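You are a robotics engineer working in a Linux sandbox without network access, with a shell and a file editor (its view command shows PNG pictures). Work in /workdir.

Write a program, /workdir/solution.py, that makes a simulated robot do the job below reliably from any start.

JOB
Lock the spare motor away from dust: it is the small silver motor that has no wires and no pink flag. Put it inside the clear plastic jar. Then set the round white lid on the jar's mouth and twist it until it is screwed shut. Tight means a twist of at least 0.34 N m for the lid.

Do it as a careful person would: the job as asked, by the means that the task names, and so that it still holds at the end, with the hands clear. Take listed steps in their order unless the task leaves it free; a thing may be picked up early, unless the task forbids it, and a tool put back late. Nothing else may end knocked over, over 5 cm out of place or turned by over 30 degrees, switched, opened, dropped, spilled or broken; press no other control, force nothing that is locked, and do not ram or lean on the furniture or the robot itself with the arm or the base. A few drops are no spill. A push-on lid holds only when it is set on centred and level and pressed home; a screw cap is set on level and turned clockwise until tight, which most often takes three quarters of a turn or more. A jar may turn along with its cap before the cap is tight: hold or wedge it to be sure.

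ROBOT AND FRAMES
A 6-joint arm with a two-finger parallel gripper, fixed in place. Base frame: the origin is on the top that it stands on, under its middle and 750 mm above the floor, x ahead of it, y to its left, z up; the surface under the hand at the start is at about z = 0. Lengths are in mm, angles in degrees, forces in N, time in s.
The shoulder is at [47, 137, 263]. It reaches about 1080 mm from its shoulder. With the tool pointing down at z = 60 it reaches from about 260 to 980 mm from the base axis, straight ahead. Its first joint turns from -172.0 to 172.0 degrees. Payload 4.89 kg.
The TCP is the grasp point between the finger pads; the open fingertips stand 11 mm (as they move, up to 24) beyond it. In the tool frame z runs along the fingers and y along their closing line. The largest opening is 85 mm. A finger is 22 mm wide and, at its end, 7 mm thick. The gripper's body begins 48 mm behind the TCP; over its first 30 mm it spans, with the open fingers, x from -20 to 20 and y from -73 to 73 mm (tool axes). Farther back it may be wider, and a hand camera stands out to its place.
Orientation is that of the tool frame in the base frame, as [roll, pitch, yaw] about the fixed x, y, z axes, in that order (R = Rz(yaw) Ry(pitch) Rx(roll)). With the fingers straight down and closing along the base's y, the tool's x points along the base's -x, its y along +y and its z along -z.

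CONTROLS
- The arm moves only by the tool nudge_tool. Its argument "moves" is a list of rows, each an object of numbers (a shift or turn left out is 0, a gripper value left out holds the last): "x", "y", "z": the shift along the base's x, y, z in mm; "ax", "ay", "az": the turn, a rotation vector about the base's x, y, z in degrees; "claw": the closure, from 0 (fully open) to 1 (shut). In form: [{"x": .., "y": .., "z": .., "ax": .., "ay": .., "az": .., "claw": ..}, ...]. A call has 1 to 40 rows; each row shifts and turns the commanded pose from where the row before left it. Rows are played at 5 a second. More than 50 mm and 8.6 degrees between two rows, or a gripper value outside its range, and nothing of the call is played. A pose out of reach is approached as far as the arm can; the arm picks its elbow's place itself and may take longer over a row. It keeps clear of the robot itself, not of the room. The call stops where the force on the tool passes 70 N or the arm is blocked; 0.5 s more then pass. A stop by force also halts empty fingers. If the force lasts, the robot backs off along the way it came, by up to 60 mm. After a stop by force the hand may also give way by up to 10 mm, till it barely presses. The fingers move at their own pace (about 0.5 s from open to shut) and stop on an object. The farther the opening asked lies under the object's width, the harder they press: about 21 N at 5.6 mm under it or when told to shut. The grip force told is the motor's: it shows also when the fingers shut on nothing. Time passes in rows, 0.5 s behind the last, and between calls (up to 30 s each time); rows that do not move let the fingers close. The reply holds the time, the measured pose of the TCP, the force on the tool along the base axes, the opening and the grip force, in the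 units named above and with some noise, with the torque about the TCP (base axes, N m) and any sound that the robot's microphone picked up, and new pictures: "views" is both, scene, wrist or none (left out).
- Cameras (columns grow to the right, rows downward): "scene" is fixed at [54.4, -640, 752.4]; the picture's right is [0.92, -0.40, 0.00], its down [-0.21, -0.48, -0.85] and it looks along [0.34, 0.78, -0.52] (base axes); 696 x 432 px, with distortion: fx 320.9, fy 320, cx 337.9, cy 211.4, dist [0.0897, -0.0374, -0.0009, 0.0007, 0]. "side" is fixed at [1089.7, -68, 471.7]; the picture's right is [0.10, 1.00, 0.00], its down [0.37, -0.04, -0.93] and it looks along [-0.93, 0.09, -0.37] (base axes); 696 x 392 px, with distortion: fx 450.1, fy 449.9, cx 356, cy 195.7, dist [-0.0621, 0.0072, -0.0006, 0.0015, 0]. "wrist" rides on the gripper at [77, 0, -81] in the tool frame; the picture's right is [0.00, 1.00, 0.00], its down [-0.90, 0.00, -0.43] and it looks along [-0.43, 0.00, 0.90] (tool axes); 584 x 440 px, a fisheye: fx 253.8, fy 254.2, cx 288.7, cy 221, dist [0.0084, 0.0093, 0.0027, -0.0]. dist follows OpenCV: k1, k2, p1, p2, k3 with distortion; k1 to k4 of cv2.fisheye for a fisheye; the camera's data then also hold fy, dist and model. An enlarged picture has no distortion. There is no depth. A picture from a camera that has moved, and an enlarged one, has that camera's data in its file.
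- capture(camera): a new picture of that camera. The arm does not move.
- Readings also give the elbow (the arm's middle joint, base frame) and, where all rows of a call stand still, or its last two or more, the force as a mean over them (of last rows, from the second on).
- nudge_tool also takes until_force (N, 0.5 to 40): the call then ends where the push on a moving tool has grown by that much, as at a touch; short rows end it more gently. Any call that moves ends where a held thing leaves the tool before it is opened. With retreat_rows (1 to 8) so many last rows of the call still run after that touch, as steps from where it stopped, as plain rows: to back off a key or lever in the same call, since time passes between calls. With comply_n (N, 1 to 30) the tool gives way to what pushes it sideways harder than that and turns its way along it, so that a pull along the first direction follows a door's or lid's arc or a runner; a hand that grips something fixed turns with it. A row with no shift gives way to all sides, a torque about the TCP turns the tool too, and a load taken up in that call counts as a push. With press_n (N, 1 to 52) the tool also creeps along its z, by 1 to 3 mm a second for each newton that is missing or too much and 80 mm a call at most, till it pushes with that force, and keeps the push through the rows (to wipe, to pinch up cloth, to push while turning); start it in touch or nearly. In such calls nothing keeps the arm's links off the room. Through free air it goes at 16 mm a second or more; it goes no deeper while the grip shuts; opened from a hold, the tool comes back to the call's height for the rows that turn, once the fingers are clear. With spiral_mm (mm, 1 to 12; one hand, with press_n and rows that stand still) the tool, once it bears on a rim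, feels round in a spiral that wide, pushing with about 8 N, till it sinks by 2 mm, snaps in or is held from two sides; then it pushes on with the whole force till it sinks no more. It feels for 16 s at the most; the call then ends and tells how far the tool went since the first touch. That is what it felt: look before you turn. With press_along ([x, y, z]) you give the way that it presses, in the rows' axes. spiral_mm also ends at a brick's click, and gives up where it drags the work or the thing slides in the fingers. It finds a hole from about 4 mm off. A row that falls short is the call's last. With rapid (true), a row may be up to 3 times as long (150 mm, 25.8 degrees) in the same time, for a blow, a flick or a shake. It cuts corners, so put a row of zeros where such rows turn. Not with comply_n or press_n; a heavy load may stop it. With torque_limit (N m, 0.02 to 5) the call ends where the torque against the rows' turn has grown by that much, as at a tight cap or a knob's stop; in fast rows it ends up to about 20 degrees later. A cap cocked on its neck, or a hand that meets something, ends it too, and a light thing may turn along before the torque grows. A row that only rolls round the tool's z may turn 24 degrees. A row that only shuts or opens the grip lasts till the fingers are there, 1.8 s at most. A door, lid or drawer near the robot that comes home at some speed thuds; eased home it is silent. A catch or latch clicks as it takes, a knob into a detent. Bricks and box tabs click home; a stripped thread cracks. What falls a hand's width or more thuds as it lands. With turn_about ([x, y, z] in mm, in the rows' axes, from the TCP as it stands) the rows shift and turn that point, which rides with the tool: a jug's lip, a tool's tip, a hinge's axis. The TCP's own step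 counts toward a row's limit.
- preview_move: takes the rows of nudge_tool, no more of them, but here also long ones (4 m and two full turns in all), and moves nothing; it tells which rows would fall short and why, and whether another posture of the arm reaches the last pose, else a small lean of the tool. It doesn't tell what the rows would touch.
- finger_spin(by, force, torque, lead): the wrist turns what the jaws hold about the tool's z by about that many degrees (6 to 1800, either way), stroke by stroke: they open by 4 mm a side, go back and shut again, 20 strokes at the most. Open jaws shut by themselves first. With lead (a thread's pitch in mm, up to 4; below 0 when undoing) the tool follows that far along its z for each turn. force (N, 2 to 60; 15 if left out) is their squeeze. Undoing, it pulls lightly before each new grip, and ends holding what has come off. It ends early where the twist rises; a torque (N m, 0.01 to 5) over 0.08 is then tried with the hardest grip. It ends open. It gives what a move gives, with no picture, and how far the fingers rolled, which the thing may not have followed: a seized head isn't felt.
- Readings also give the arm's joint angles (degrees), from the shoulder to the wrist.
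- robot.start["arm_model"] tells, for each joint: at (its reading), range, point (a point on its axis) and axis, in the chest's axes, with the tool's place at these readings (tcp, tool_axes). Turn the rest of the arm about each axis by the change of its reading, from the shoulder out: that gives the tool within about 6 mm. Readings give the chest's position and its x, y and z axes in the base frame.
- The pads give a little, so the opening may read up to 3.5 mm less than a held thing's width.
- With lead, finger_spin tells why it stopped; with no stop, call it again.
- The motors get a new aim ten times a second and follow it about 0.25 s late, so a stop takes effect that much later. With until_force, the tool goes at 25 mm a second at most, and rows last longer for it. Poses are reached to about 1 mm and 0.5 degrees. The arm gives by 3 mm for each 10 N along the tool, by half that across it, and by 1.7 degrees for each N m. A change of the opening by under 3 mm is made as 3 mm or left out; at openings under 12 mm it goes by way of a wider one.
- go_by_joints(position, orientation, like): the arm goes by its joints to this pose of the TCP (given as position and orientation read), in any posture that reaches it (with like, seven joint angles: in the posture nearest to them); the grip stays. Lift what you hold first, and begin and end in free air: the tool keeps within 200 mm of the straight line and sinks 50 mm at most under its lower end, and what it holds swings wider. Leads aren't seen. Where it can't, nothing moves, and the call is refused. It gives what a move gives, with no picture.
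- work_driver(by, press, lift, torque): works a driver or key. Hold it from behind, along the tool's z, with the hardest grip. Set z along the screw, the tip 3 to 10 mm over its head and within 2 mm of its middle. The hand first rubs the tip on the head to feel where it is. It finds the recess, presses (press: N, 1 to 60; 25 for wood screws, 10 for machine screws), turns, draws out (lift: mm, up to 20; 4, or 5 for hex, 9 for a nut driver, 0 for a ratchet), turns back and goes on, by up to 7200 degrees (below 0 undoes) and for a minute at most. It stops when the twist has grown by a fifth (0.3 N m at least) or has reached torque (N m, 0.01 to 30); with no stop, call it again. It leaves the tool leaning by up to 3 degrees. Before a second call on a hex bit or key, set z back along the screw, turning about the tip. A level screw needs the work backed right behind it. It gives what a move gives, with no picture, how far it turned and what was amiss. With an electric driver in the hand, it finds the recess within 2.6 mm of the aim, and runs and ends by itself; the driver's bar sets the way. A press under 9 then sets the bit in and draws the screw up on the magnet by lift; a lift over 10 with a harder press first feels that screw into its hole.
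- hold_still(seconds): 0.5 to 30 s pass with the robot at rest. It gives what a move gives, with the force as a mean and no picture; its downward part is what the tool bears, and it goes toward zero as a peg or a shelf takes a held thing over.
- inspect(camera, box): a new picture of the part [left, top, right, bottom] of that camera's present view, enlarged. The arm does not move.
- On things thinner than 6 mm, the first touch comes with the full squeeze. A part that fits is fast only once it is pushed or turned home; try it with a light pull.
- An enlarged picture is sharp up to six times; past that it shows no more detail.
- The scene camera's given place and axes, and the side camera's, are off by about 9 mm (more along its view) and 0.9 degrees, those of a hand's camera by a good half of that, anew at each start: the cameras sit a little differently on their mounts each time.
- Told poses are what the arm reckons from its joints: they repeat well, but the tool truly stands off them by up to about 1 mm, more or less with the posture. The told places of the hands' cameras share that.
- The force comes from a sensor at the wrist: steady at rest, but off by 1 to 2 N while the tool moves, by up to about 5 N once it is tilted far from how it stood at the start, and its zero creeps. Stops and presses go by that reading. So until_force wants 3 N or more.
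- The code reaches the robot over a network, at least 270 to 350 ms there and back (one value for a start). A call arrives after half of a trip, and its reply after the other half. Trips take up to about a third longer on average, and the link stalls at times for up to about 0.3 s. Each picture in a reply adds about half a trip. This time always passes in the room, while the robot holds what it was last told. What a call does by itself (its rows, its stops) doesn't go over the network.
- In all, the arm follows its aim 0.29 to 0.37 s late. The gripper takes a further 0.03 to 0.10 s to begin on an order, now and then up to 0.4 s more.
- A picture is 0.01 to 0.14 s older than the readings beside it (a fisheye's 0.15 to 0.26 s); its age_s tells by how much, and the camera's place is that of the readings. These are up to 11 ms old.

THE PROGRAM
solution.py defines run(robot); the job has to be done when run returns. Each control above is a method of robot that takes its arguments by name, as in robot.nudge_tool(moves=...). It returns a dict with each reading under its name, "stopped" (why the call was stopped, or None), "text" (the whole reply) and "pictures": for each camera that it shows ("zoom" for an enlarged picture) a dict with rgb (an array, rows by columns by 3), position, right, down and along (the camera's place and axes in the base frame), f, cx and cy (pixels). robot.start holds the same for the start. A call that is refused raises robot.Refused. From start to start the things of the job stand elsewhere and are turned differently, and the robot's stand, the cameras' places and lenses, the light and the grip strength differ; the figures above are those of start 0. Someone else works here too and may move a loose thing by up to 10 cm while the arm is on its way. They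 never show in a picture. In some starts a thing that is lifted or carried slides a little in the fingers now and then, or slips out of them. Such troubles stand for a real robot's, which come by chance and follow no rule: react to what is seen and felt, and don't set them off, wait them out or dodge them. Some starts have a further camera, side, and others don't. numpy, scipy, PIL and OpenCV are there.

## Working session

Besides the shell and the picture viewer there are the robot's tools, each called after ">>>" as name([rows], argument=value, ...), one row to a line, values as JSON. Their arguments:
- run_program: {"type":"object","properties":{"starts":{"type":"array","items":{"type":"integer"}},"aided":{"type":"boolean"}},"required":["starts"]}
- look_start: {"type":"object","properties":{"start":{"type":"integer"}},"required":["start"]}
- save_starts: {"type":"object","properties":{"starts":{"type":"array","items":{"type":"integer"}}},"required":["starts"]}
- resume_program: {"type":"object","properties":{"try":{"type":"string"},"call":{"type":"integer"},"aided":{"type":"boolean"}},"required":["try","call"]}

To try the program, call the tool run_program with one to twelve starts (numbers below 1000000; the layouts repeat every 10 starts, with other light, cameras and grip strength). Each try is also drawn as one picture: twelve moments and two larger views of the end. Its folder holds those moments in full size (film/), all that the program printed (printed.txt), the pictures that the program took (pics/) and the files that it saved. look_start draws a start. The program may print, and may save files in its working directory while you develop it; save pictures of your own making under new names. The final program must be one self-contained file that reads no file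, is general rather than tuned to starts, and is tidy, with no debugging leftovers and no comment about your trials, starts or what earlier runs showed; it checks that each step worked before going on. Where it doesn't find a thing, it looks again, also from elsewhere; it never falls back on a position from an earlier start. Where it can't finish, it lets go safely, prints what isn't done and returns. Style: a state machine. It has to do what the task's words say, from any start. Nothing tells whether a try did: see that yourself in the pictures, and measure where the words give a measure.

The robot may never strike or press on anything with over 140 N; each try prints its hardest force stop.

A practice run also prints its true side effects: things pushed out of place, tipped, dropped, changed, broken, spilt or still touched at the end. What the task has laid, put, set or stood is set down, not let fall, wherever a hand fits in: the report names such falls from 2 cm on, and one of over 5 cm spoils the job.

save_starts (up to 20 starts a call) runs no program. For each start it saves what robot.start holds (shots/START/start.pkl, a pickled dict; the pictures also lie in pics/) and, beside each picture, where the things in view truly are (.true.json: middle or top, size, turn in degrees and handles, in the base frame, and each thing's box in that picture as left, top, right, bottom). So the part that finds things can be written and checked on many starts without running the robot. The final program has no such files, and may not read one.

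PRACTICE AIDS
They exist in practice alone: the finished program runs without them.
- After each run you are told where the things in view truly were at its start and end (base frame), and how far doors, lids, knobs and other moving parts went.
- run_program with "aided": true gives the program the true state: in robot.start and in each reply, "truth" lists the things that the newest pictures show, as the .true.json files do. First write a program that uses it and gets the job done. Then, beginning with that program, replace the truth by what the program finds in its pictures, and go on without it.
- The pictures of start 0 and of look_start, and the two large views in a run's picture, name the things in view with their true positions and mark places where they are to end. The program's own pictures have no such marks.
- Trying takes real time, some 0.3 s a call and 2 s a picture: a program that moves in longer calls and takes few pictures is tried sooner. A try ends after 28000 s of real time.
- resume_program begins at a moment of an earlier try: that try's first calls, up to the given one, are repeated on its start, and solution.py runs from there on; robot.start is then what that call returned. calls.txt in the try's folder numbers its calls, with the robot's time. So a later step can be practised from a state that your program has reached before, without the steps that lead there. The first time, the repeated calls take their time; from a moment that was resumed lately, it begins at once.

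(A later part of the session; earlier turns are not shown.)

```bash
cd /workdir; cat dev/hand.py; cat dev/job.py
```

```text
from vision import *


def attitude(yaw, tilt=0.0):
    """The tool pointing down, leant by `tilt` about its closing line and turned by `yaw`."""
    return Rotation.from_euler("yz", [180 + tilt, yaw], degrees=True)


def arm_heading(position):
    """The yaw at which the wrist's last joint is in the middle of its range, over this position."""
    radius = max(np.hypot(*position[:2]), 200.0)
    return np.degrees(np.arctan2(position[1], position[0]) - np.arcsin(135 / radius))


class Slipped(Exception):
    """What the hand held has left its fingers."""


class Hand:
    """The arm, its gripper and its camera."""

    def __init__(self, robot):
        self.robot = robot
        self.note(robot.start)
        self.lens = dict(robot.start["pictures"]["wrist"])
        self.camera_axes = {key: self.rotation.inv().apply(self.lens[key]) for key in ("right", "down", "along")}
        self.camera_place = self.rotation.inv().apply(self.lens["position"] - self.position)
        self.mount_error = np.zeros(6)
        self.held_width = None

    def note(self, reading):
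        self.position = np.array(reading["position"], float)
        self.rotation = Rotation.from_euler("xyz", reading["orientation"], degrees=True)
        self.opening = reading["opening"]
        self.support = reading["contact_force"][2]
        self.stopped = reading["stopped"]
        joints = reading["joint angles"]
        closing_line, pointing = self.rotation.apply([[0, 1, 0], [0, 0, 1]])
        self.yaw = nearest(np.degrees(np.arctan2(-closing_line[0], closing_line[1])), joints[0] - joints[-1])
        self.tilt = np.degrees(np.arctan2(-pointing @ unit(self.yaw), -pointing[2]))

    def play(self, rows, **options):
        """Play the rows; True if they ran to their end."""
        for first in range(0, len(rows), 40):
            self.note(self.robot.nudge_tool(moves=rows[first:first + 40], **options))
            if self.held_width is not None and not self.spans(self.held_width):
                self.held_width = None
                raise Slipped
            if self.stopped:
                return False
        return True

    def move(self, position, yaw=None, tilt=0.0, step=45.0, **options):
        """Go there along a straight line; True if nothing ended the move early."""
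        yaw = self.yaw if yaw is None else yaw
        shift = np.asarray(position, float) - self.position
        amiss = (attitude(self.yaw, self.tilt).inv() * self.rotation).as_rotvec()
        swing = np.hypot(yaw - self.yaw, tilt - self.tilt) + np.degrees(np.linalg.norm(amiss))
        count = int(max(np.linalg.norm(shift) / step, swing / 8.4)) + 1
        rows, before = [], self.rotation
        for share in np.arange(1, count + 1) / count:
            after = attitude(self.yaw + share * (yaw - self.yaw), self.tilt + share * (tilt - self.tilt))
            after = after * Rotation.from_rotvec(amiss * (1 - share))
            turn = (after * before.inv()).as_rotvec(degrees=True)
            rows.append(dict(zip(("x", "y", "z", "ax", "ay", "az"), map(float, [*shift / count, *turn]))))
            before = after
        return self.play(rows + ([] if options else [{}]), **options)

    def rise(self, height=TRAVEL_HEIGHT):
        return self.position[2] > height - 3 or self.move(at_height(self.position, height), tilt=self.tilt, step=30)

    def travel(self, position, yaw, tilt=0.0):
        """Go there over everything on the bench; True on arrival."""
        far = apart(position, self.position) > 40 or abs(yaw - self.yaw) > 20
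        if far and not (self.rise() and self.move(at_height(position, max(position[2], TRAVEL_HEIGHT)), yaw, tilt)):
            return False
        if np.linalg.norm(self.position - position) > 0.6 or not far:
            self.move(position, yaw, tilt, step=30)
        return not self.stopped and np.linalg.norm(self.position - position) < 4

    def feel_down(self, position, force=4.0):
        """Sink gently to the position; True if something was touched on the way."""
        self.move(position, tilt=self.tilt, step=4, until_force=force)
        return bool(self.stopped)

    def press(self, force):
        """Press on what the tool touches; True once it does so with about this force."""
        for _ in range(5):
            missing = force - self.support
            if abs(missing) < 3.5:
                return True
            depth = float(np.clip(0.8 * SINK_PER_NEWTON * missing, -8, 8))
            if not self.play([{"z": -depth / 4}] * 4 + [{}]):
                return False
        return abs(force - self.support) < 6

    def set_opening(self, width):
        self.held_width = None
        self.play([{"claw": 1 - width / FULL_OPENING}, {}])

    def spans(self, width):
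        return abs(self.opening - width) < 4

    def grip(self, width):
        """Shut the fingers; True if they stop on something of this width, else they open again."""
        before = self.opening
        self.set_opening(0)
        if not self.spans(width):
            self.set_opening(min(before, FULL_OPENING))
            return False
        self.held_width = width
        return True

    def look(self, target=None, half=None):
        """The camera's whole picture, or an enlarged one that spans `half` mm round `target`."""
        if target is not None:
            self.lens.update({key: self.rotation.apply(axis) for key, axis in self.camera_axes.items()},
                             position=self.position + self.rotation.apply(self.camera_place))
            whole = View(self.lens, self.mount_error)
            size = self.lens["f"] * half / np.linalg.norm(target - whole.eye)
            corners = whole.project(target) + [[-size], [size]]
            box = np.clip(corners, 0, whole.grey.shape[::-1]).astype(int)
            if np.min(box[1] - box[0]) > 20:
                reply = self.robot.inspect(camera="wrist", box=box.ravel().tolist())
                return View(reply["pictures"]["zoom"], self.mount_error)
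        return View(self.robot.capture(camera="wrist")["pictures"]["wrist"], self.mount_error)
from hand import *


class Job:
    """The state machine: each state is a method that returns the next state, or None at the end."""

    def __init__(self, robot):
        self.hand = Hand(robot)
        self.motor, self.jar, self.lid = Motor(), Jar(), Lid()
        self.to_do = ["the motor is not in the jar", "the lid is not on the jar", "the lid is not tight"]
        self.lid_offset = 0.0

    def run(self):
        visits = Counter()
        state = self.calibrate
        while state is not None and visits[state] < 4:
            visits[state] += 1
            print("state:", state.__name__.replace("_", " "))
            try:
                state = state()
            except Slipped:
                print("slipped")
                self.hand.look()
                state = self.check_motor if len(self.to_do) == 3 else self.pick_lid
            except self.hand.robot.Refused as refusal:
                print("refused:", refusal)
        return state is None

    # Finding things

    def see(self, thing, reach=160):
        """Measure the thing from where the hand is: at its last place, else wherever it shows near there."""
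        if thing.measure(self.hand.look(thing.place, thing.zoom), thing.place):
            return True
        return self.spot(thing, thing.place, reach)

    def spot(self, thing, centre, reach):
        for guess in thing.candidates(self.hand.look(), centre, reach, 4):
            if thing.measure(self.hand.look(guess, thing.zoom), guess):
                return True
        return False

    def search(self, thing):
        """Look for the thing all over the bench, from one viewpoint after another."""
        for position, yaw in SURVEYS:
            if self.hand.travel(np.array(position, float), yaw) and self.spot(thing, np.array(position), 400):
                return True
        print("not found:", thing.name)
        return False

    def home_in(self, thing, height, yaw, beyond=0.0):
        """Bring the hand over the thing, or so far beyond it, until a look finds it where it was expected."""
        for _ in range(4):
            expected = thing.place
            if not self.hand.travel(at_height(expected + beyond * unit(yaw), height), yaw) or not self.see(thing):
                return False
            if apart(thing.place, expected) < 3:
                return True
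        return False

    def locate(self, thing):
        """Find the thing and measure it with the camera straight above it."""
        def look_down():
            return self.home_in(thing, TRAVEL_HEIGHT, arm_heading(thing.place), CAMERA_BACK)

        return (thing.place is not None and look_down()) or (self.search(thing) and look_down())

    def grip_yaw(self, place, yaws, wanted, half_span):
        """Of these yaws, one that the wrist reaches and that keeps the hand clear of the jar."""
        def cost(yaw):
            across = np.linspace(-half_span, half_span, 7)[:, None] * unit(yaw + 90)
            parts = place + np.vstack([across, -CAMERA_BACK * unit(yaw)])
            gap = min(apart(part, self.jar.place) for part in parts) - JAR_RADIUS - 30
            return abs(yaw - wanted) + 100 * max(0.0, -gap)

        return min((yaw for yaw in yaws if abs(yaw - arm_heading(place)) < WRIST_RANGE), key=cost)

    # States

    def calibrate(self):
        """Find how the camera sits on its mount, from the lid as seen with the hand turned all round."""
        hand, lid = self.hand, self.lid
        hand.set_opening(FULL_OPENING)
        if not self.search(lid):
            return self.calibrate
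        heading, sightings = arm_heading(lid.place), []
        for turn, height, beyond in ((0, 230, CAMERA_BACK), (-110, 230, 0), (-110, 150, 0), (0, 150, 0), (110, 150, 0)):
            hand.travel(at_height(lid.place + beyond * unit(heading + turn), height), heading + turn)
            view = hand.look(lid.place, lid.zoom)
            if not lid.measure(view, lid.place):
                return self.calibrate
            sightings.append((view, lid.outline))
        error, misfit = fit_mount(sightings, lid.place, lid.radius)
        if misfit > 0.5:
            return self.calibrate
        hand.mount_error = error
        return self.find_things

    def find_things(self):
        hand = self.hand
        if not (self.search(self.jar) and self.search(self.motor)):
            return self.find_things
        return self.pick_motor

    def pick_motor(self):
        hand, motor = self.hand, self.motor
        hand.rise()
        hand.set_opening(MOTOR_WIDTH + 16)
        if not self.locate(motor):
            return self.check_motor
        if apart(motor.place, self.jar.place) < JAR_RADIUS:
            return self.check_motor
        yaws = motor.yaw + 180 * np.arange(-4, 3)
        yaw = self.grip_yaw(motor.place, yaws, arm_heading(motor.place), 35)
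        planned = motor.place
        if not self.home_in(motor, 65, yaw) or apart(motor.place, planned) > 6:
            return self.pick_motor
        grip = motor.place + 2 * unit(motor.yaw)
        hand.move(at_height(grip, 48), nearest(2 * motor.yaw, 2 * yaw) / 2, step=15)
        if hand.feel_down(at_height(grip, MOTOR_GRIP_HEIGHT)):
            return self.pick_motor
        if not hand.grip(MOTOR_WIDTH):
            return self.pick_motor
        hand.rise()
        return self.put_motor

    def put_motor(self):
        hand, jar = self.hand, self.jar
        if not (self.locate(jar) and self.home_in(jar, 136, arm_heading(jar.place))):
            return self.put_motor
        hand.feel_down(at_height(jar.place, MOTOR_RELEASE_HEIGHT))
        if hand.position[2] > MOTOR_RELEASE_HEIGHT + 10:
            hand.rise()
            return self.put_motor
        hand.play([{"z": 2.5}])
        hand.set_opening(MOTOR_WIDTH + 4)
        print("released at", hand.position[2], hand.opening)
        hand.set_opening(MOTOR_WIDTH - 6)
        if hand.spans(MOTOR_WIDTH):
            hand.grip(MOTOR_WIDTH)
            hand.rise()
            return self.put_motor
        hand.rise()
        return self.check_motor

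    def check_motor(self):
        """Look down into the jar for the motor."""
        hand, jar = self.hand, self.jar
        if not self.locate(jar):
            return self.check_motor
        floor = at_height(jar.place, JAR_FLOOR + MOTOR_HEIGHT)
        score, place, _ = self.motor.fit(hand.look(floor, 60), floor, 26)
        print("motor score", score, place - floor)
        if score < 0.45 or apart(place, floor) > JAR_RADIUS - 8:
            self.motor.place = None
            return self.pick_motor
        self.to_do = self.to_do[-2:]
        return self.pick_lid

    def pick_lid(self):
        hand, lid = self.hand, self.lid
        hand.rise()
        hand.set_opening(FULL_OPENING)
        lid.height = LID_HEIGHT
        if not self.locate(lid):
            return self.pick_lid
        yaw = self.grip_yaw(lid.place, np.arange(-360, 360, 10), arm_heading(self.jar.place) + 140, 55)
        planned = lid.place
        if not self.home_in(lid, 55, yaw) or apart(lid.place, planned) > 6:
            return self.pick_lid
        hand.move(at_height(lid.place, 36), step=15)
        if hand.feel_down(at_height(lid.place, LID_GRIP_HEIGHT)):
            return self.pick_lid
        if not hand.grip(2 * LID_RADIUS):
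            return self.pick_lid
        self.lid_below = hand.position[2] - LID_HEIGHT
        hand.look(hand.position - 5 * UP, 55)
        hand.rise()
        return self.set_lid

    def set_lid(self):
        hand, jar = self.hand, self.jar
        hand.look(hand.position - 5 * UP, 55)
        yaw = arm_heading(jar.place) + 140
        over_jar = self.home_in(jar, 132, yaw, 40)
        if not over_jar:
            self.locate(jar)
            return self.set_lid
        hand.move(at_height(jar.place, 128), step=20)
        hand.look(hand.position - 5 * UP, 55)
        seated = LID_TOP_SET_ON + self.lid_below
        touched = hand.feel_down(at_height(jar.place, seated - 6), 5)
        print("lid touch", touched, hand.position[2] - seated)
        if not touched or hand.position[2] > seated + 3:
            hand.rise()
            return self.set_lid
        self.to_do = self.to_do[-1:]
        return self.run_down

    def run_down(self):
        """Turn the held lid clockwise down its thread, pressing so that the jar stays, until it seats."""
        hand = self.hand
        hand.press(RUN_PRESS)
        start = hand.yaw
        count = int((hand.yaw - arm_heading(hand.position) + WRIST_RANGE) / 8)
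        hand.play([{"az": -8.0, "z": -THREAD_PITCH * 8 / 360}] * count, torque_limit=SEAT_TORQUE)
        print("turned", start - hand.yaw, hand.stopped)
        self.lid.height = LID_TOP_SHUT
        self.lid.place = at_height(hand.position, LID_TOP_SHUT)
        hand.set_opening(FULL_OPENING)
        hand.rise()
        return self.tighten

    def tighten(self):
        """Lay the fingers on the lid, press so that the bench holds the jar, and turn to the torque."""
        hand, lid = self.hand, self.lid
        hand.set_opening(TIGHTEN_OPENING)
        if not self.locate(lid):
            return self.tighten
        for stroke in range(5):
            yaw = arm_heading(lid.place) + 25
            arm = attitude(yaw, TIGHTEN_TILT).apply(TIGHTEN_CONTACT)
            if stroke == 0:
                hand.move(lid.place + 45 * UP - arm, yaw, TIGHTEN_TILT)
                hand.look(lid.place, lid.zoom)
            hand.move(lid.place + 7 * UP - arm, yaw, TIGHTEN_TILT, step=15)
            touched = hand.feel_down(lid.place - 6 * UP - arm)
            print("tighten touch", touched, hand.position + arm - lid.place)
            if not touched or not hand.press(TIGHTEN_PRESS):
                hand.rise()
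                return self.tighten
            start = hand.yaw
            hand.play([{"az": -2.0}] * 20, turn_about=arm.tolist(), torque_limit=TIGHTEN_TORQUE)
            print("stroke", start - hand.yaw, hand.stopped)
            tight = hand.stopped and start - hand.yaw < 8
            hand.move(hand.position + 25 * UP, tilt=hand.tilt, step=10)
            if tight:
                self.to_do = []
                break
        hand.rise(190)
        hand.move(at_height(lid.place + 60 * unit(hand.yaw), 220), arm_heading(lid.place))
        return None


def run(robot):
    job = Job(robot)
    job.run()
    print("not done: " + ", ".join(job.to_do) if job.to_do else "done")
```

```bash
cd /workdir; cat dev/vision.py
```

```text
"""Put the spare motor into the jar, set the lid on and screw it tight.

The job is a state machine (class Job). Everything is found with the hand's camera, which is first
calibrated on the lid. Lengths are in mm, angles in degrees, forces in N and torques in N m.
"""
from collections import Counter

import cv2
import numpy as np
from scipy.optimize import least_squares
from scipy.spatial.transform import Rotation

# The things; heights are over the bench.
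MOTOR_WIDTH, MOTOR_HEIGHT = 20.0, 15.0
JAR_RADIUS, JAR_HEIGHT, JAR_FLOOR = 40.0, 98.0, 4.5
RING_RADIUS, RING_HEIGHT = 32.35, 83.4
LID_RADIUS, LID_HEIGHT = 33.7, 15.0
LID_TOP_SET_ON, LID_TOP_SHUT = 104.4, 101.5
THREAD_PITCH = 4.0

# The robot.
FULL_OPENING = 85.0
CAMERA_BACK = 77.0
WRIST_RANGE = 168.0
SINK_PER_NEWTON = 0.3

# The way of working.
TRAVEL_HEIGHT = 150.0
SURVEYS = (((470, -50, 380), 0), ((420, -260, 330), -30), ((450, 170, 330), 20), ((680, -80, 380), 0))
MOTOR_GRIP_HEIGHT, LID_GRIP_HEIGHT, MOTOR_RELEASE_HEIGHT = 28.0, 19.5, 80.0
RUN_PRESS, SEAT_TORQUE = 16.0, 0.11
TIGHTEN_PRESS, TIGHTEN_TORQUE = 55.0, 0.46
TIGHTEN_TILT, TIGHTEN_OPENING = 76.0, 48.0
TIGHTEN_CONTACT = np.array([-11.0, 0.0, 21.5])
MOST_VISITS = 8

UP = np.array([0.0, 0.0, 1.0])


def unit(degrees):
    angle = np.radians(degrees)
    return np.stack([np.cos(angle), np.sin(angle), np.zeros_like(angle)], -1)


def at_height(point, height):
    return np.array([point[0], point[1], height], float)


def apart(a, b):
    return float(np.hypot(a[0] - b[0], a[1] - b[1]))


def nearest(angle, to):
    return to + (angle - to + 180) % 360 - 180


def peaks(score, spacing, count):
    score = np.nan_to_num(score, nan=-1.0).astype(np.float32)
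    highest = cv2.dilate(score, np.ones((2 * spacing + 1,) * 2, np.uint8))
    found = np.argwhere((score >= highest) & (score > 0))
    return [tuple(index) for index in found[np.argsort(-score[tuple(found.T)])][:count]]


class View:
    """A picture and its camera; `error` is the camera's shift and turn on its mount."""

    def __init__(self, picture, error):
        self.picture = picture
        self.colour = np.log(picture["rgb"].astype(np.float32) + 8.0)
        self.grey = self.colour.mean(axis=2)
        self.remount(error)

    def remount(self, error):
        told = np.array([self.picture[key] for key in ("right", "down", "along")], float)
        self.eye = self.picture["position"] + error[:3] @ told
        self.axes = Rotation.from_rotvec(error[3:], degrees=True).as_matrix() @ told
        return self

    def project(self, points):
        lens = self.picture
        x, y, z = np.moveaxis((points - self.eye) @ self.axes.T, -1, 0)
        if lens.get("model") == "fisheye":
            off_axis = np.hypot(x, y) + 1e-9
            angle = np.arctan2(off_axis, z)
            gain = angle * np.polyval([*lens["dist"][3::-1], 1], angle ** 2) / off_axis
        else:
            gain = 1 / np.maximum(z, 1e-3)
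        return np.stack([lens["f"] * gain * x + lens["cx"], lens.get("fy", lens["f"]) * gain * y + lens["cy"]], -1)

    def sample(self, image, points):
        """The image's values where a grid of points is seen; NaN outside the picture."""
        pixels = np.clip(self.project(points), -1e4, 1e4).astype(np.float32)
        return cv2.remap(image, pixels, None, cv2.INTER_LINEAR, borderValue=(np.nan,) * 3)

    def top_view(self, centre, half, step):
        """The brightness of the level plane through `centre` as seen from above, and each pixel's place."""
        ticks = np.arange(-half, half + step / 2, step)
        x, y = np.meshgrid(ticks, ticks, indexing="ij")
        points = np.stack([x, y, 0 * x], -1) + centre
        coarseness = step * self.picture["f"] / np.linalg.norm(centre - self.eye)
        image = cv2.GaussianBlur(self.grey, None, 0.4 * coarseness) if coarseness > 1.5 else self.grey
        return self.sample(image, points), points


def shifted(image, offset, margin):
    """The image without its margin, moved by `offset` pixels."""
    i, j = np.rint(offset[:2]).astype(int) + margin
    size = len(image) - 2 * margin
    return image[i:i + size, j:j + size]


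class Circle:
    """A thing that is known by a level circle; `place` is where its centre was last seen."""

    zoom = 62.0

    def __init__(self):
        self.place = None
        self.outline = None

    def candidates(self, view, centre, reach, count):
        step = 1.0 if reach < 150 else 1.5
        margin = int(44 / step)
        top, points = view.top_view(at_height(centre, self.height), reach + margin * step, step)
        ways = unit(np.arange(0, 360, 7.5))
        score = 0.0
        for way in ways:
            vote = self.vote(lambda out: shifted(top, (self.radius + out) * way / step, margin))
            score = score + np.nan_to_num(np.clip(vote, -0.25, 1)) / len(ways)
        score = cv2.GaussianBlur(score, None, 1.0)
        return [points[i + margin, j + margin] for i, j in peaks(score, int(20 / step), count)]

    def trace(self, view, centre, radius, band):
        """The points of the circle that are seen within `band` of the given one."""
        step = 0.1
        radii = radius + np.arange(-band - 4, band + 4, step)
        ways = unit(np.arange(360.0))
        rays = view.sample(view.grey, centre + ways[:, None] * radii[None, :, None])
        response, contrast = self.respond(np.exp(rays.reshape(-1, 3, len(radii)).mean(axis=1)), step)
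        inside = np.flatnonzero(np.abs(radii - radius) <= band)
        best = inside[np.argmax(np.nan_to_num(response[:, inside], nan=-1e3), axis=1)]
        seen = (contrast[np.arange(len(best)), best] > 0.08) & (best > inside[0]) & (best < inside[-1])
        return (centre + ways[1::3] * radii[best, None])[seen]

    def fit(self, view, guess):
        """The centre and radius of the circle near `guess`, and the points that lie on it."""
        circle = np.array([*guess[:2], self.radius])
        for band in (5.0, 2.5, 1.2):
            points = self.trace(view, at_height(circle, self.height), circle[2], band)
            if len(points) < 12:
                return guess, self.radius, points

            def misfit(c):
                return np.append(np.linalg.norm(points[:, :2] - c[:2], axis=1) - c[2], 0.02 * (c[2] - self.radius))

            circle = least_squares(misfit, circle, loss="cauchy", f_scale=band / 5).x
        return at_height(circle, self.height), circle[2], points[np.abs(misfit(circle)[:-1]) < 0.5]

    def measure(self, view, guess):
        """Note the place if enough of a circle of the right size is seen near `guess`."""
        for candidate in self.candidates(view, guess, 25, 1):
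            centre, radius, outline = self.fit(view, candidate)
            if len(outline) >= 60 and abs(radius - self.radius) < 4.5:
                self.place, self.outline = centre, outline
                return True
        return False


class Lid(Circle):
    """The lid, known by the edge of its white top."""

    name, radius, height = "lid", LID_RADIUS, LID_HEIGHT

    @staticmethod
    def vote(brightness):
        return (np.minimum(brightness(-3), brightness(-12) + 0.2) - brightness(3.5)) / 0.5

    @staticmethod
    def respond(rays, step):
        rays = cv2.GaussianBlur(rays, (0, 1), 0.2 / step)
        inner, outer = (np.roll(rays, round(out / step), axis=1) for out in (0.4, -0.4))
        return inner - outer, 1 - outer / inner


class Jar(Circle):
    """The clear jar, known by the white ring round its neck."""

    name, radius, height = "jar", RING_RADIUS, RING_HEIGHT

    @staticmethod
    def vote(brightness):
        return (brightness(0) - np.maximum(brightness(-4.5), brightness(4.5))) / 0.2

    @staticmethod
    def respond(rays, step):
        rays = cv2.GaussianBlur(rays, (0, 1), 0.8 / step)
        inner, outer = (np.roll(rays, round(out / step), axis=1) for out in (3.2, -3.2))
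        return rays - (inner + outer) / 2, 1 - np.maximum(inner, outer) / rays


class Motor:
    """The spare motor; `place` is the middle of its flat top and `yaw` the way that its shaft points."""

    name, height, zoom = "spare motor", MOTOR_HEIGHT, 55.0
    BENCH, SIDE, TOP, CAP, SHAFT = PARTS = range(1, 6)

    def __init__(self):
        self.place = None
        self.yaw = 0.0

    def candidates(self, view, centre, reach, count):
        """Small bright things with bare bench round them."""
        step, margin = 1.5, 20
        top, points = view.top_view(at_height(centre, self.height - 4), reach + margin * step, step)
        core = shifted(cv2.GaussianBlur(top, None, 4 / step), np.zeros(2), margin)
        soft = cv2.GaussianBlur(top, None, 2 / step)
        around = np.array([shifted(soft, 23 * way / step, margin) for way in unit(np.arange(0, 360, 22.5))])
        score = core - around.mean(axis=0) - 2 * around.std(axis=0)
        return [points[i + margin, j + margin] + 4 * UP for i, j in peaks(score, int(18 / step), count)]

    def stencil(self, eye, yaw, step, half):
        """Labels of the motor's parts and the bench round it, as seen from `eye` on the level of its top."""
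        circle = 10 * unit(np.arange(0, 360, 15))[:, :2]
        section = np.clip(circle, [-10, -7.5], [10, 7.5])
        parts = [(self.CAP, -14.5, -12.5, 0.5 * section), (self.CAP, -12.5, -7.5, section),
                 (self.SIDE, -7.5, 12.5, section), (self.SHAFT, 12.5, 22.5, 0.1 * circle)]
        along = eye @ unit(yaw)
        parts.sort(key=lambda part: -abs(np.clip(along, part[1], part[2]) - along))
        parts.append((self.TOP, -7.2, 11.8, [(-6.4, 7.5), (6.4, 7.5)]))
        labels = np.zeros((2 * half + 1,) * 2, np.uint8)
        axes = np.array([unit(yaw), unit(yaw + 90), UP])
        for label, start, end, outline in parts:
            corners = np.array([[x, y, z - 7.5] for x in (start, end) for y, z in outline]) @ axes
            seen = eye + (corners - eye) * eye[2] / (eye[2] - corners[:, 2:])
            hull = cv2.convexHull(np.rint((seen[:, 1::-1] / step + half) * 16).astype(np.int32))
            cv2.fillConvexPoly(labels, hull, label, shift=4)
        gap = cv2.distanceTransform((labels == 0).astype(np.uint8), cv2.DIST_L2, 3) * step
        labels[(labels == 0) & (gap < 6)] = self.BENCH
        return labels

    def match(self, view, centre, reach, yaws, step):
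        """The share of the picture's variance that the stencil explains at best, with that place and yaw."""
        half = int(38 / step)
        top, points = view.top_view(centre, reach + half * step, step)
        top = np.maximum(np.nan_to_num(top - np.nanmedian(top)), -0.15)
        best = (-1.0, centre, 0.0)
        for yaw in yaws:
            labels = self.stencil(view.eye - centre, yaw, step, half)
            masks = np.float32([labels == part for part in self.PARTS])
            area = masks.sum(axis=(1, 2))[:, None, None] + 1e-3
            mean = np.array([cv2.matchTemplate(top, mask, cv2.TM_CCORR) for mask in masks]) / area
            overall = (mean * area).sum(axis=0) / area.sum()
            variance = cv2.matchTemplate(top ** 2, masks.sum(axis=0), cv2.TM_CCORR) / area.sum() - overall ** 2
            explained = (area * (mean - overall) ** 2).sum(axis=0) / area.sum()
            cap_is_white = np.clip((mean[self.CAP - 1] - mean[self.BENCH - 1]) / 0.3, 0, 1)
            score = cap_is_white * explained / (variance + 0.005)
            i, j = np.unravel_index(np.argmax(score), score.shape)
            if score[i, j] > best[0]:
                best = (float(score[i, j]), points[i + half, j + half], float(yaw))
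        return best

    def fit(self, view, guess, reach):
        _, place, yaw = self.match(view, guess, reach, np.arange(0, 360, 10), 1.0)
        return self.match(view, place, 4.0, yaw + np.add.outer([0, 180], np.arange(-8, 9, 2)).ravel(), 0.4)

    @staticmethod
    def has_flag(view, place):
        """Whether a small pink patch lies at the motor."""
        half = 45
        _, points = view.top_view(place - 6 * UP, half, 1.0)
        colour = view.sample(view.colour, points)
        red, green, blue = np.moveaxis(np.nan_to_num(colour - np.nanmedian(colour, axis=(0, 1))), -1, 0)
        pink = np.uint8((red - green > 0.08) & (blue - green > -0.04) & (green > 0.3))
        _, _, stats, middles = cv2.connectedComponentsWithStats(cv2.morphologyEx(pink, cv2.MORPH_OPEN, np.ones((3, 3))))
        areas = stats[1:, cv2.CC_STAT_AREA]
        return bool(np.any((areas > 20) & (areas < 150) & (np.linalg.norm(middles[1:] - half, axis=1) < 30)))

    def measure(self, view, guess):
        """Note the place if a motor with no flag is seen near `guess`."""
        score, place, yaw = self.fit(view, at_height(guess, self.height), 20)
        as_before = self.place is not None and apart(place, self.place) < 4 and abs(unit(yaw) @ unit(self.yaw)) > 0.99
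        if score < (0.4 if as_before else 0.66) or self.has_flag(view, place):
            return False
        self.place, self.yaw = place, yaw
        return True


def fit_mount(sightings, centre, radius):
    """The camera's error on its mount, from one level circle seen from several poses, and the worst misfit."""
    rays = [(outline - view.eye) @ view.axes.T for view, outline in sightings]

    def misfits(guess):
        for (view, _), ray in zip(sightings, rays):
            ray = ray @ view.remount(guess[:6]).axes
            outline = view.eye + ray * (centre[2] - view.eye[2]) / ray[:, 2:]
            yield np.linalg.norm(outline[:, :2] - guess[6:], axis=1) - radius

    usual = np.array([5, 5, 10, 0.7, 0.7, 0.7])
    best = least_squares(lambda guess: np.concatenate([*misfits(guess), guess[:6] / usual]),
                         [0] * 6 + [*centre[:2]], loss="soft_l1", f_scale=0.5).x
    return best[:6], max(np.median(np.abs(misfit)) for misfit in misfits(best))
```

```bash
cd /workdir; cat dev/spy.py dev/sum.py dev/log.py dev/t9.py dev/off.py dev/build.sh; ls runs | tail -30
```

```text
import pickle


class Spy:
    """Development wrapper: logs calls and saves pictures with the truth."""

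    def __init__(self, robot):
        self.robot, self.start, self.Refused = robot, robot.start, robot.Refused
        self.n, self.truth, self.tag, self.last = 0, {}, 'pic', robot.start
        self.log = open('log.txt', 'w'); self.seen = {}
        self.keep(robot.start)

    def keep(self, r):
        tr = r.get('truth')
        if tr:
            for t in (tr['things'] if isinstance(tr, dict) and 'things' in tr else tr):
                if isinstance(t, dict):
                    self.truth[t['name']] = t

    def __getattr__(self, name):
        def call(**k):
            r = getattr(self.robot, name)(**k)
            self.keep(r)
            self.n += 1
            if 'position' in r:
                self.last = r
                o = {a: b for a, b in k.items() if a not in ('moves', 'turn_about')}
                print(self.n, self.tag, name, len(k.get('moves', [])), o, 't', r['time'], 'p', r['position'], 'o', r['orientation'], 'F', r['contact_force'], 'Tz', r['wrist_torque'][2], 'w', r['opening'], r['grip_force'], 'j6', r['joint angles'][-1], r['stopped'] or '', '| ' + r['text'][r['text'].find('ound') - 1:][:100] if 'ound' in r['text'] else '', file=self.log, flush=True)
            if r.get('pictures') and self.truth:
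                now = {n: (self.truth[n]['centre'], self.truth[n]['yaw'], self.truth[n].get('tilt')) for n in ('parts jar', 'lid', 'spare motor') if n in self.truth}
                ch = {n: v for n, v in now.items() if self.seen.get(n) != v}
                self.seen = now
                if ch:
                    print(self.n, self.tag, 'TRUTH', ch, file=self.log, flush=True)
            for pic in (r.get('pictures') or {}).values():
                pickle.dump(dict(pic=pic, last={a: b for a, b in self.last.items() if a != 'pictures'}, truth=self.truth, args=k), open(f'd{self.n:03d}_{self.tag}.pkl', 'wb'))
            return r
        return call


def wrap():
    global run, print
    import builtins, sys
    inner = run
    spy = [None]

    def logged(*a, **k):
        if 'file' in k or spy[0] is None:
            return builtins.print(*a, **k)
        if a and a[0] == 'state:':
            spy[0].tag = a[1].replace(' ', '_')
        builtins.print('##', *a, file=spy[0].log, flush=True)
        if a and (a[0] == 'done' or str(a[0]).startswith('not')):
            builtins.print(*a)

    def outer(robot):
        np.set_printoptions(precision=1, suppress=True)
        spy[0] = Spy(robot)
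        inner(spy[0])
        S = spy[0]
        if S.truth:
            S.tag = 'final'; S.capture(camera='wrist')
            J, L, M = (S.truth.get(n) for n in ('parts jar', 'lid', 'spare motor'))
            logged('FINAL', J['centre'], J['yaw'], L['centre'], L['yaw'], L.get('tilt'), M['centre'])
    run, print = outer, logged


wrap()
import sys,glob,re
for d in sorted(glob.glob(f'runs/{sys.argv[1]}_start*'),key=lambda s:int(s.split('start')[1])):
    out=[]
    for l in open(d+'/log.txt'):
        l=l.rstrip()
        if l.startswith('## state:'): out.append(''.join(w[:3] for w in l.split()[2:]))
        elif l.startswith('##'):
            l=re.sub(r'stopped in row \d+: the (\w+).*',r'\1',l[3:]); l=re.sub(r'(\d\.\d\d)\d+',r'\1',l); out.append('['+l[:110]+']')
        elif 'stopped' in l and 'asked' not in l or '|' in l: out.append('<'+l.split()[0]+' '+l[l.find('j6')+9:][:90]+'>')
    print(d[5:],' '.join(out))
import sys,re
for l in open(sys.argv[1]+'/log.txt'):
    l=l.rstrip()
    if l.startswith('##'): print(l[:170]); continue
    if len(sys.argv)>2 and not any(a in l.split()[1] for a in sys.argv[2:]): continue
    l=re.sub(r' \S+ nudge_tool','',l,count=1).replace("{} ","").replace(', ',',').replace("'until_force': ","uf").replace("'torque_limit': ","tl")
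    print(l[:200])
from off import *
for run in sorted(glob.glob(f'runs/{sys.argv[1]}_start*')):
    out=[]; prev=None
    for f in sorted(glob.glob(f'{run}/d*_lid.pkl')+glob.glob(f'{run}/d*_put_motor.pkl')):
        d=pickle.load(open(f,'rb')); name='lid' if 'lid' in f else 'spare motor'
        L=d['truth'].get(name); r=d['last']
        if not L or r['grip_force']<10: continue
        R=Rotation.from_euler('xyz',r['orientation'],degrees=True); q=R.inv().apply(np.array(L['centre'])-r['position'])
        if np.linalg.norm(q)>45: continue
        key=np.r_[q,L.get('tilt',0)]
        if prev is None or np.abs(key-prev).max()>1.6: out.append(f"{f.split('/')[-1][1:4]}{name[0]} {q} t{L.get('tilt')}")
        prev=key
    print(run[9:],' | '.join(out))
import sys,glob,pickle,json,time; sys.path.insert(0,'dev')
from job import *
np.set_printoptions(precision=1,suppress=True,linewidth=200)
Z=np.zeros(6)
def load(f,e=Z):
    d=pickle.load(open(f,'rb')); return d,View(d['pic'],e)
def aim(v,z):
    p=v.picture; h,w=v.grey.shape; ray=np.array([(w/2-p['cx'])/p['f'],(h/2-p['cy'])/p['f'],1])@v.axes; return v.eye+ray*(z-v.eye[2])/ray[2]
def calib(run):
    S=[]; L=Lid()
    for f in sorted(glob.glob(f'{run}/d*_calibrate.pkl'))[-5:]:
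        d,v=load(f); assert L.measure(v,aim(v,15)); S.append((v,L.outline))
    return fit_mount(S,L.place,LID_RADIUS)[0]
#!/bin/bash
# usage: build.sh part1 part2 ... -> solution.py
cd /workdir/dev; cat "$@" | grep -vE '^from (vision|motor|hand|job) import' > ../solution.py
014_start0
015_start1
015_start2
015_start3
015_start4
016_start11
016_start2
016_start5
016_start6
016_start7
016_start8
016_start9
017_start0
018_start1
018_start2
018_start3
018_start4
018_start5
018_start6
018_start7
018_start8
018_start9
019_start1
019_start2
019_start3
019_start4
019_start5
019_start6
019_start7
019_start8
```

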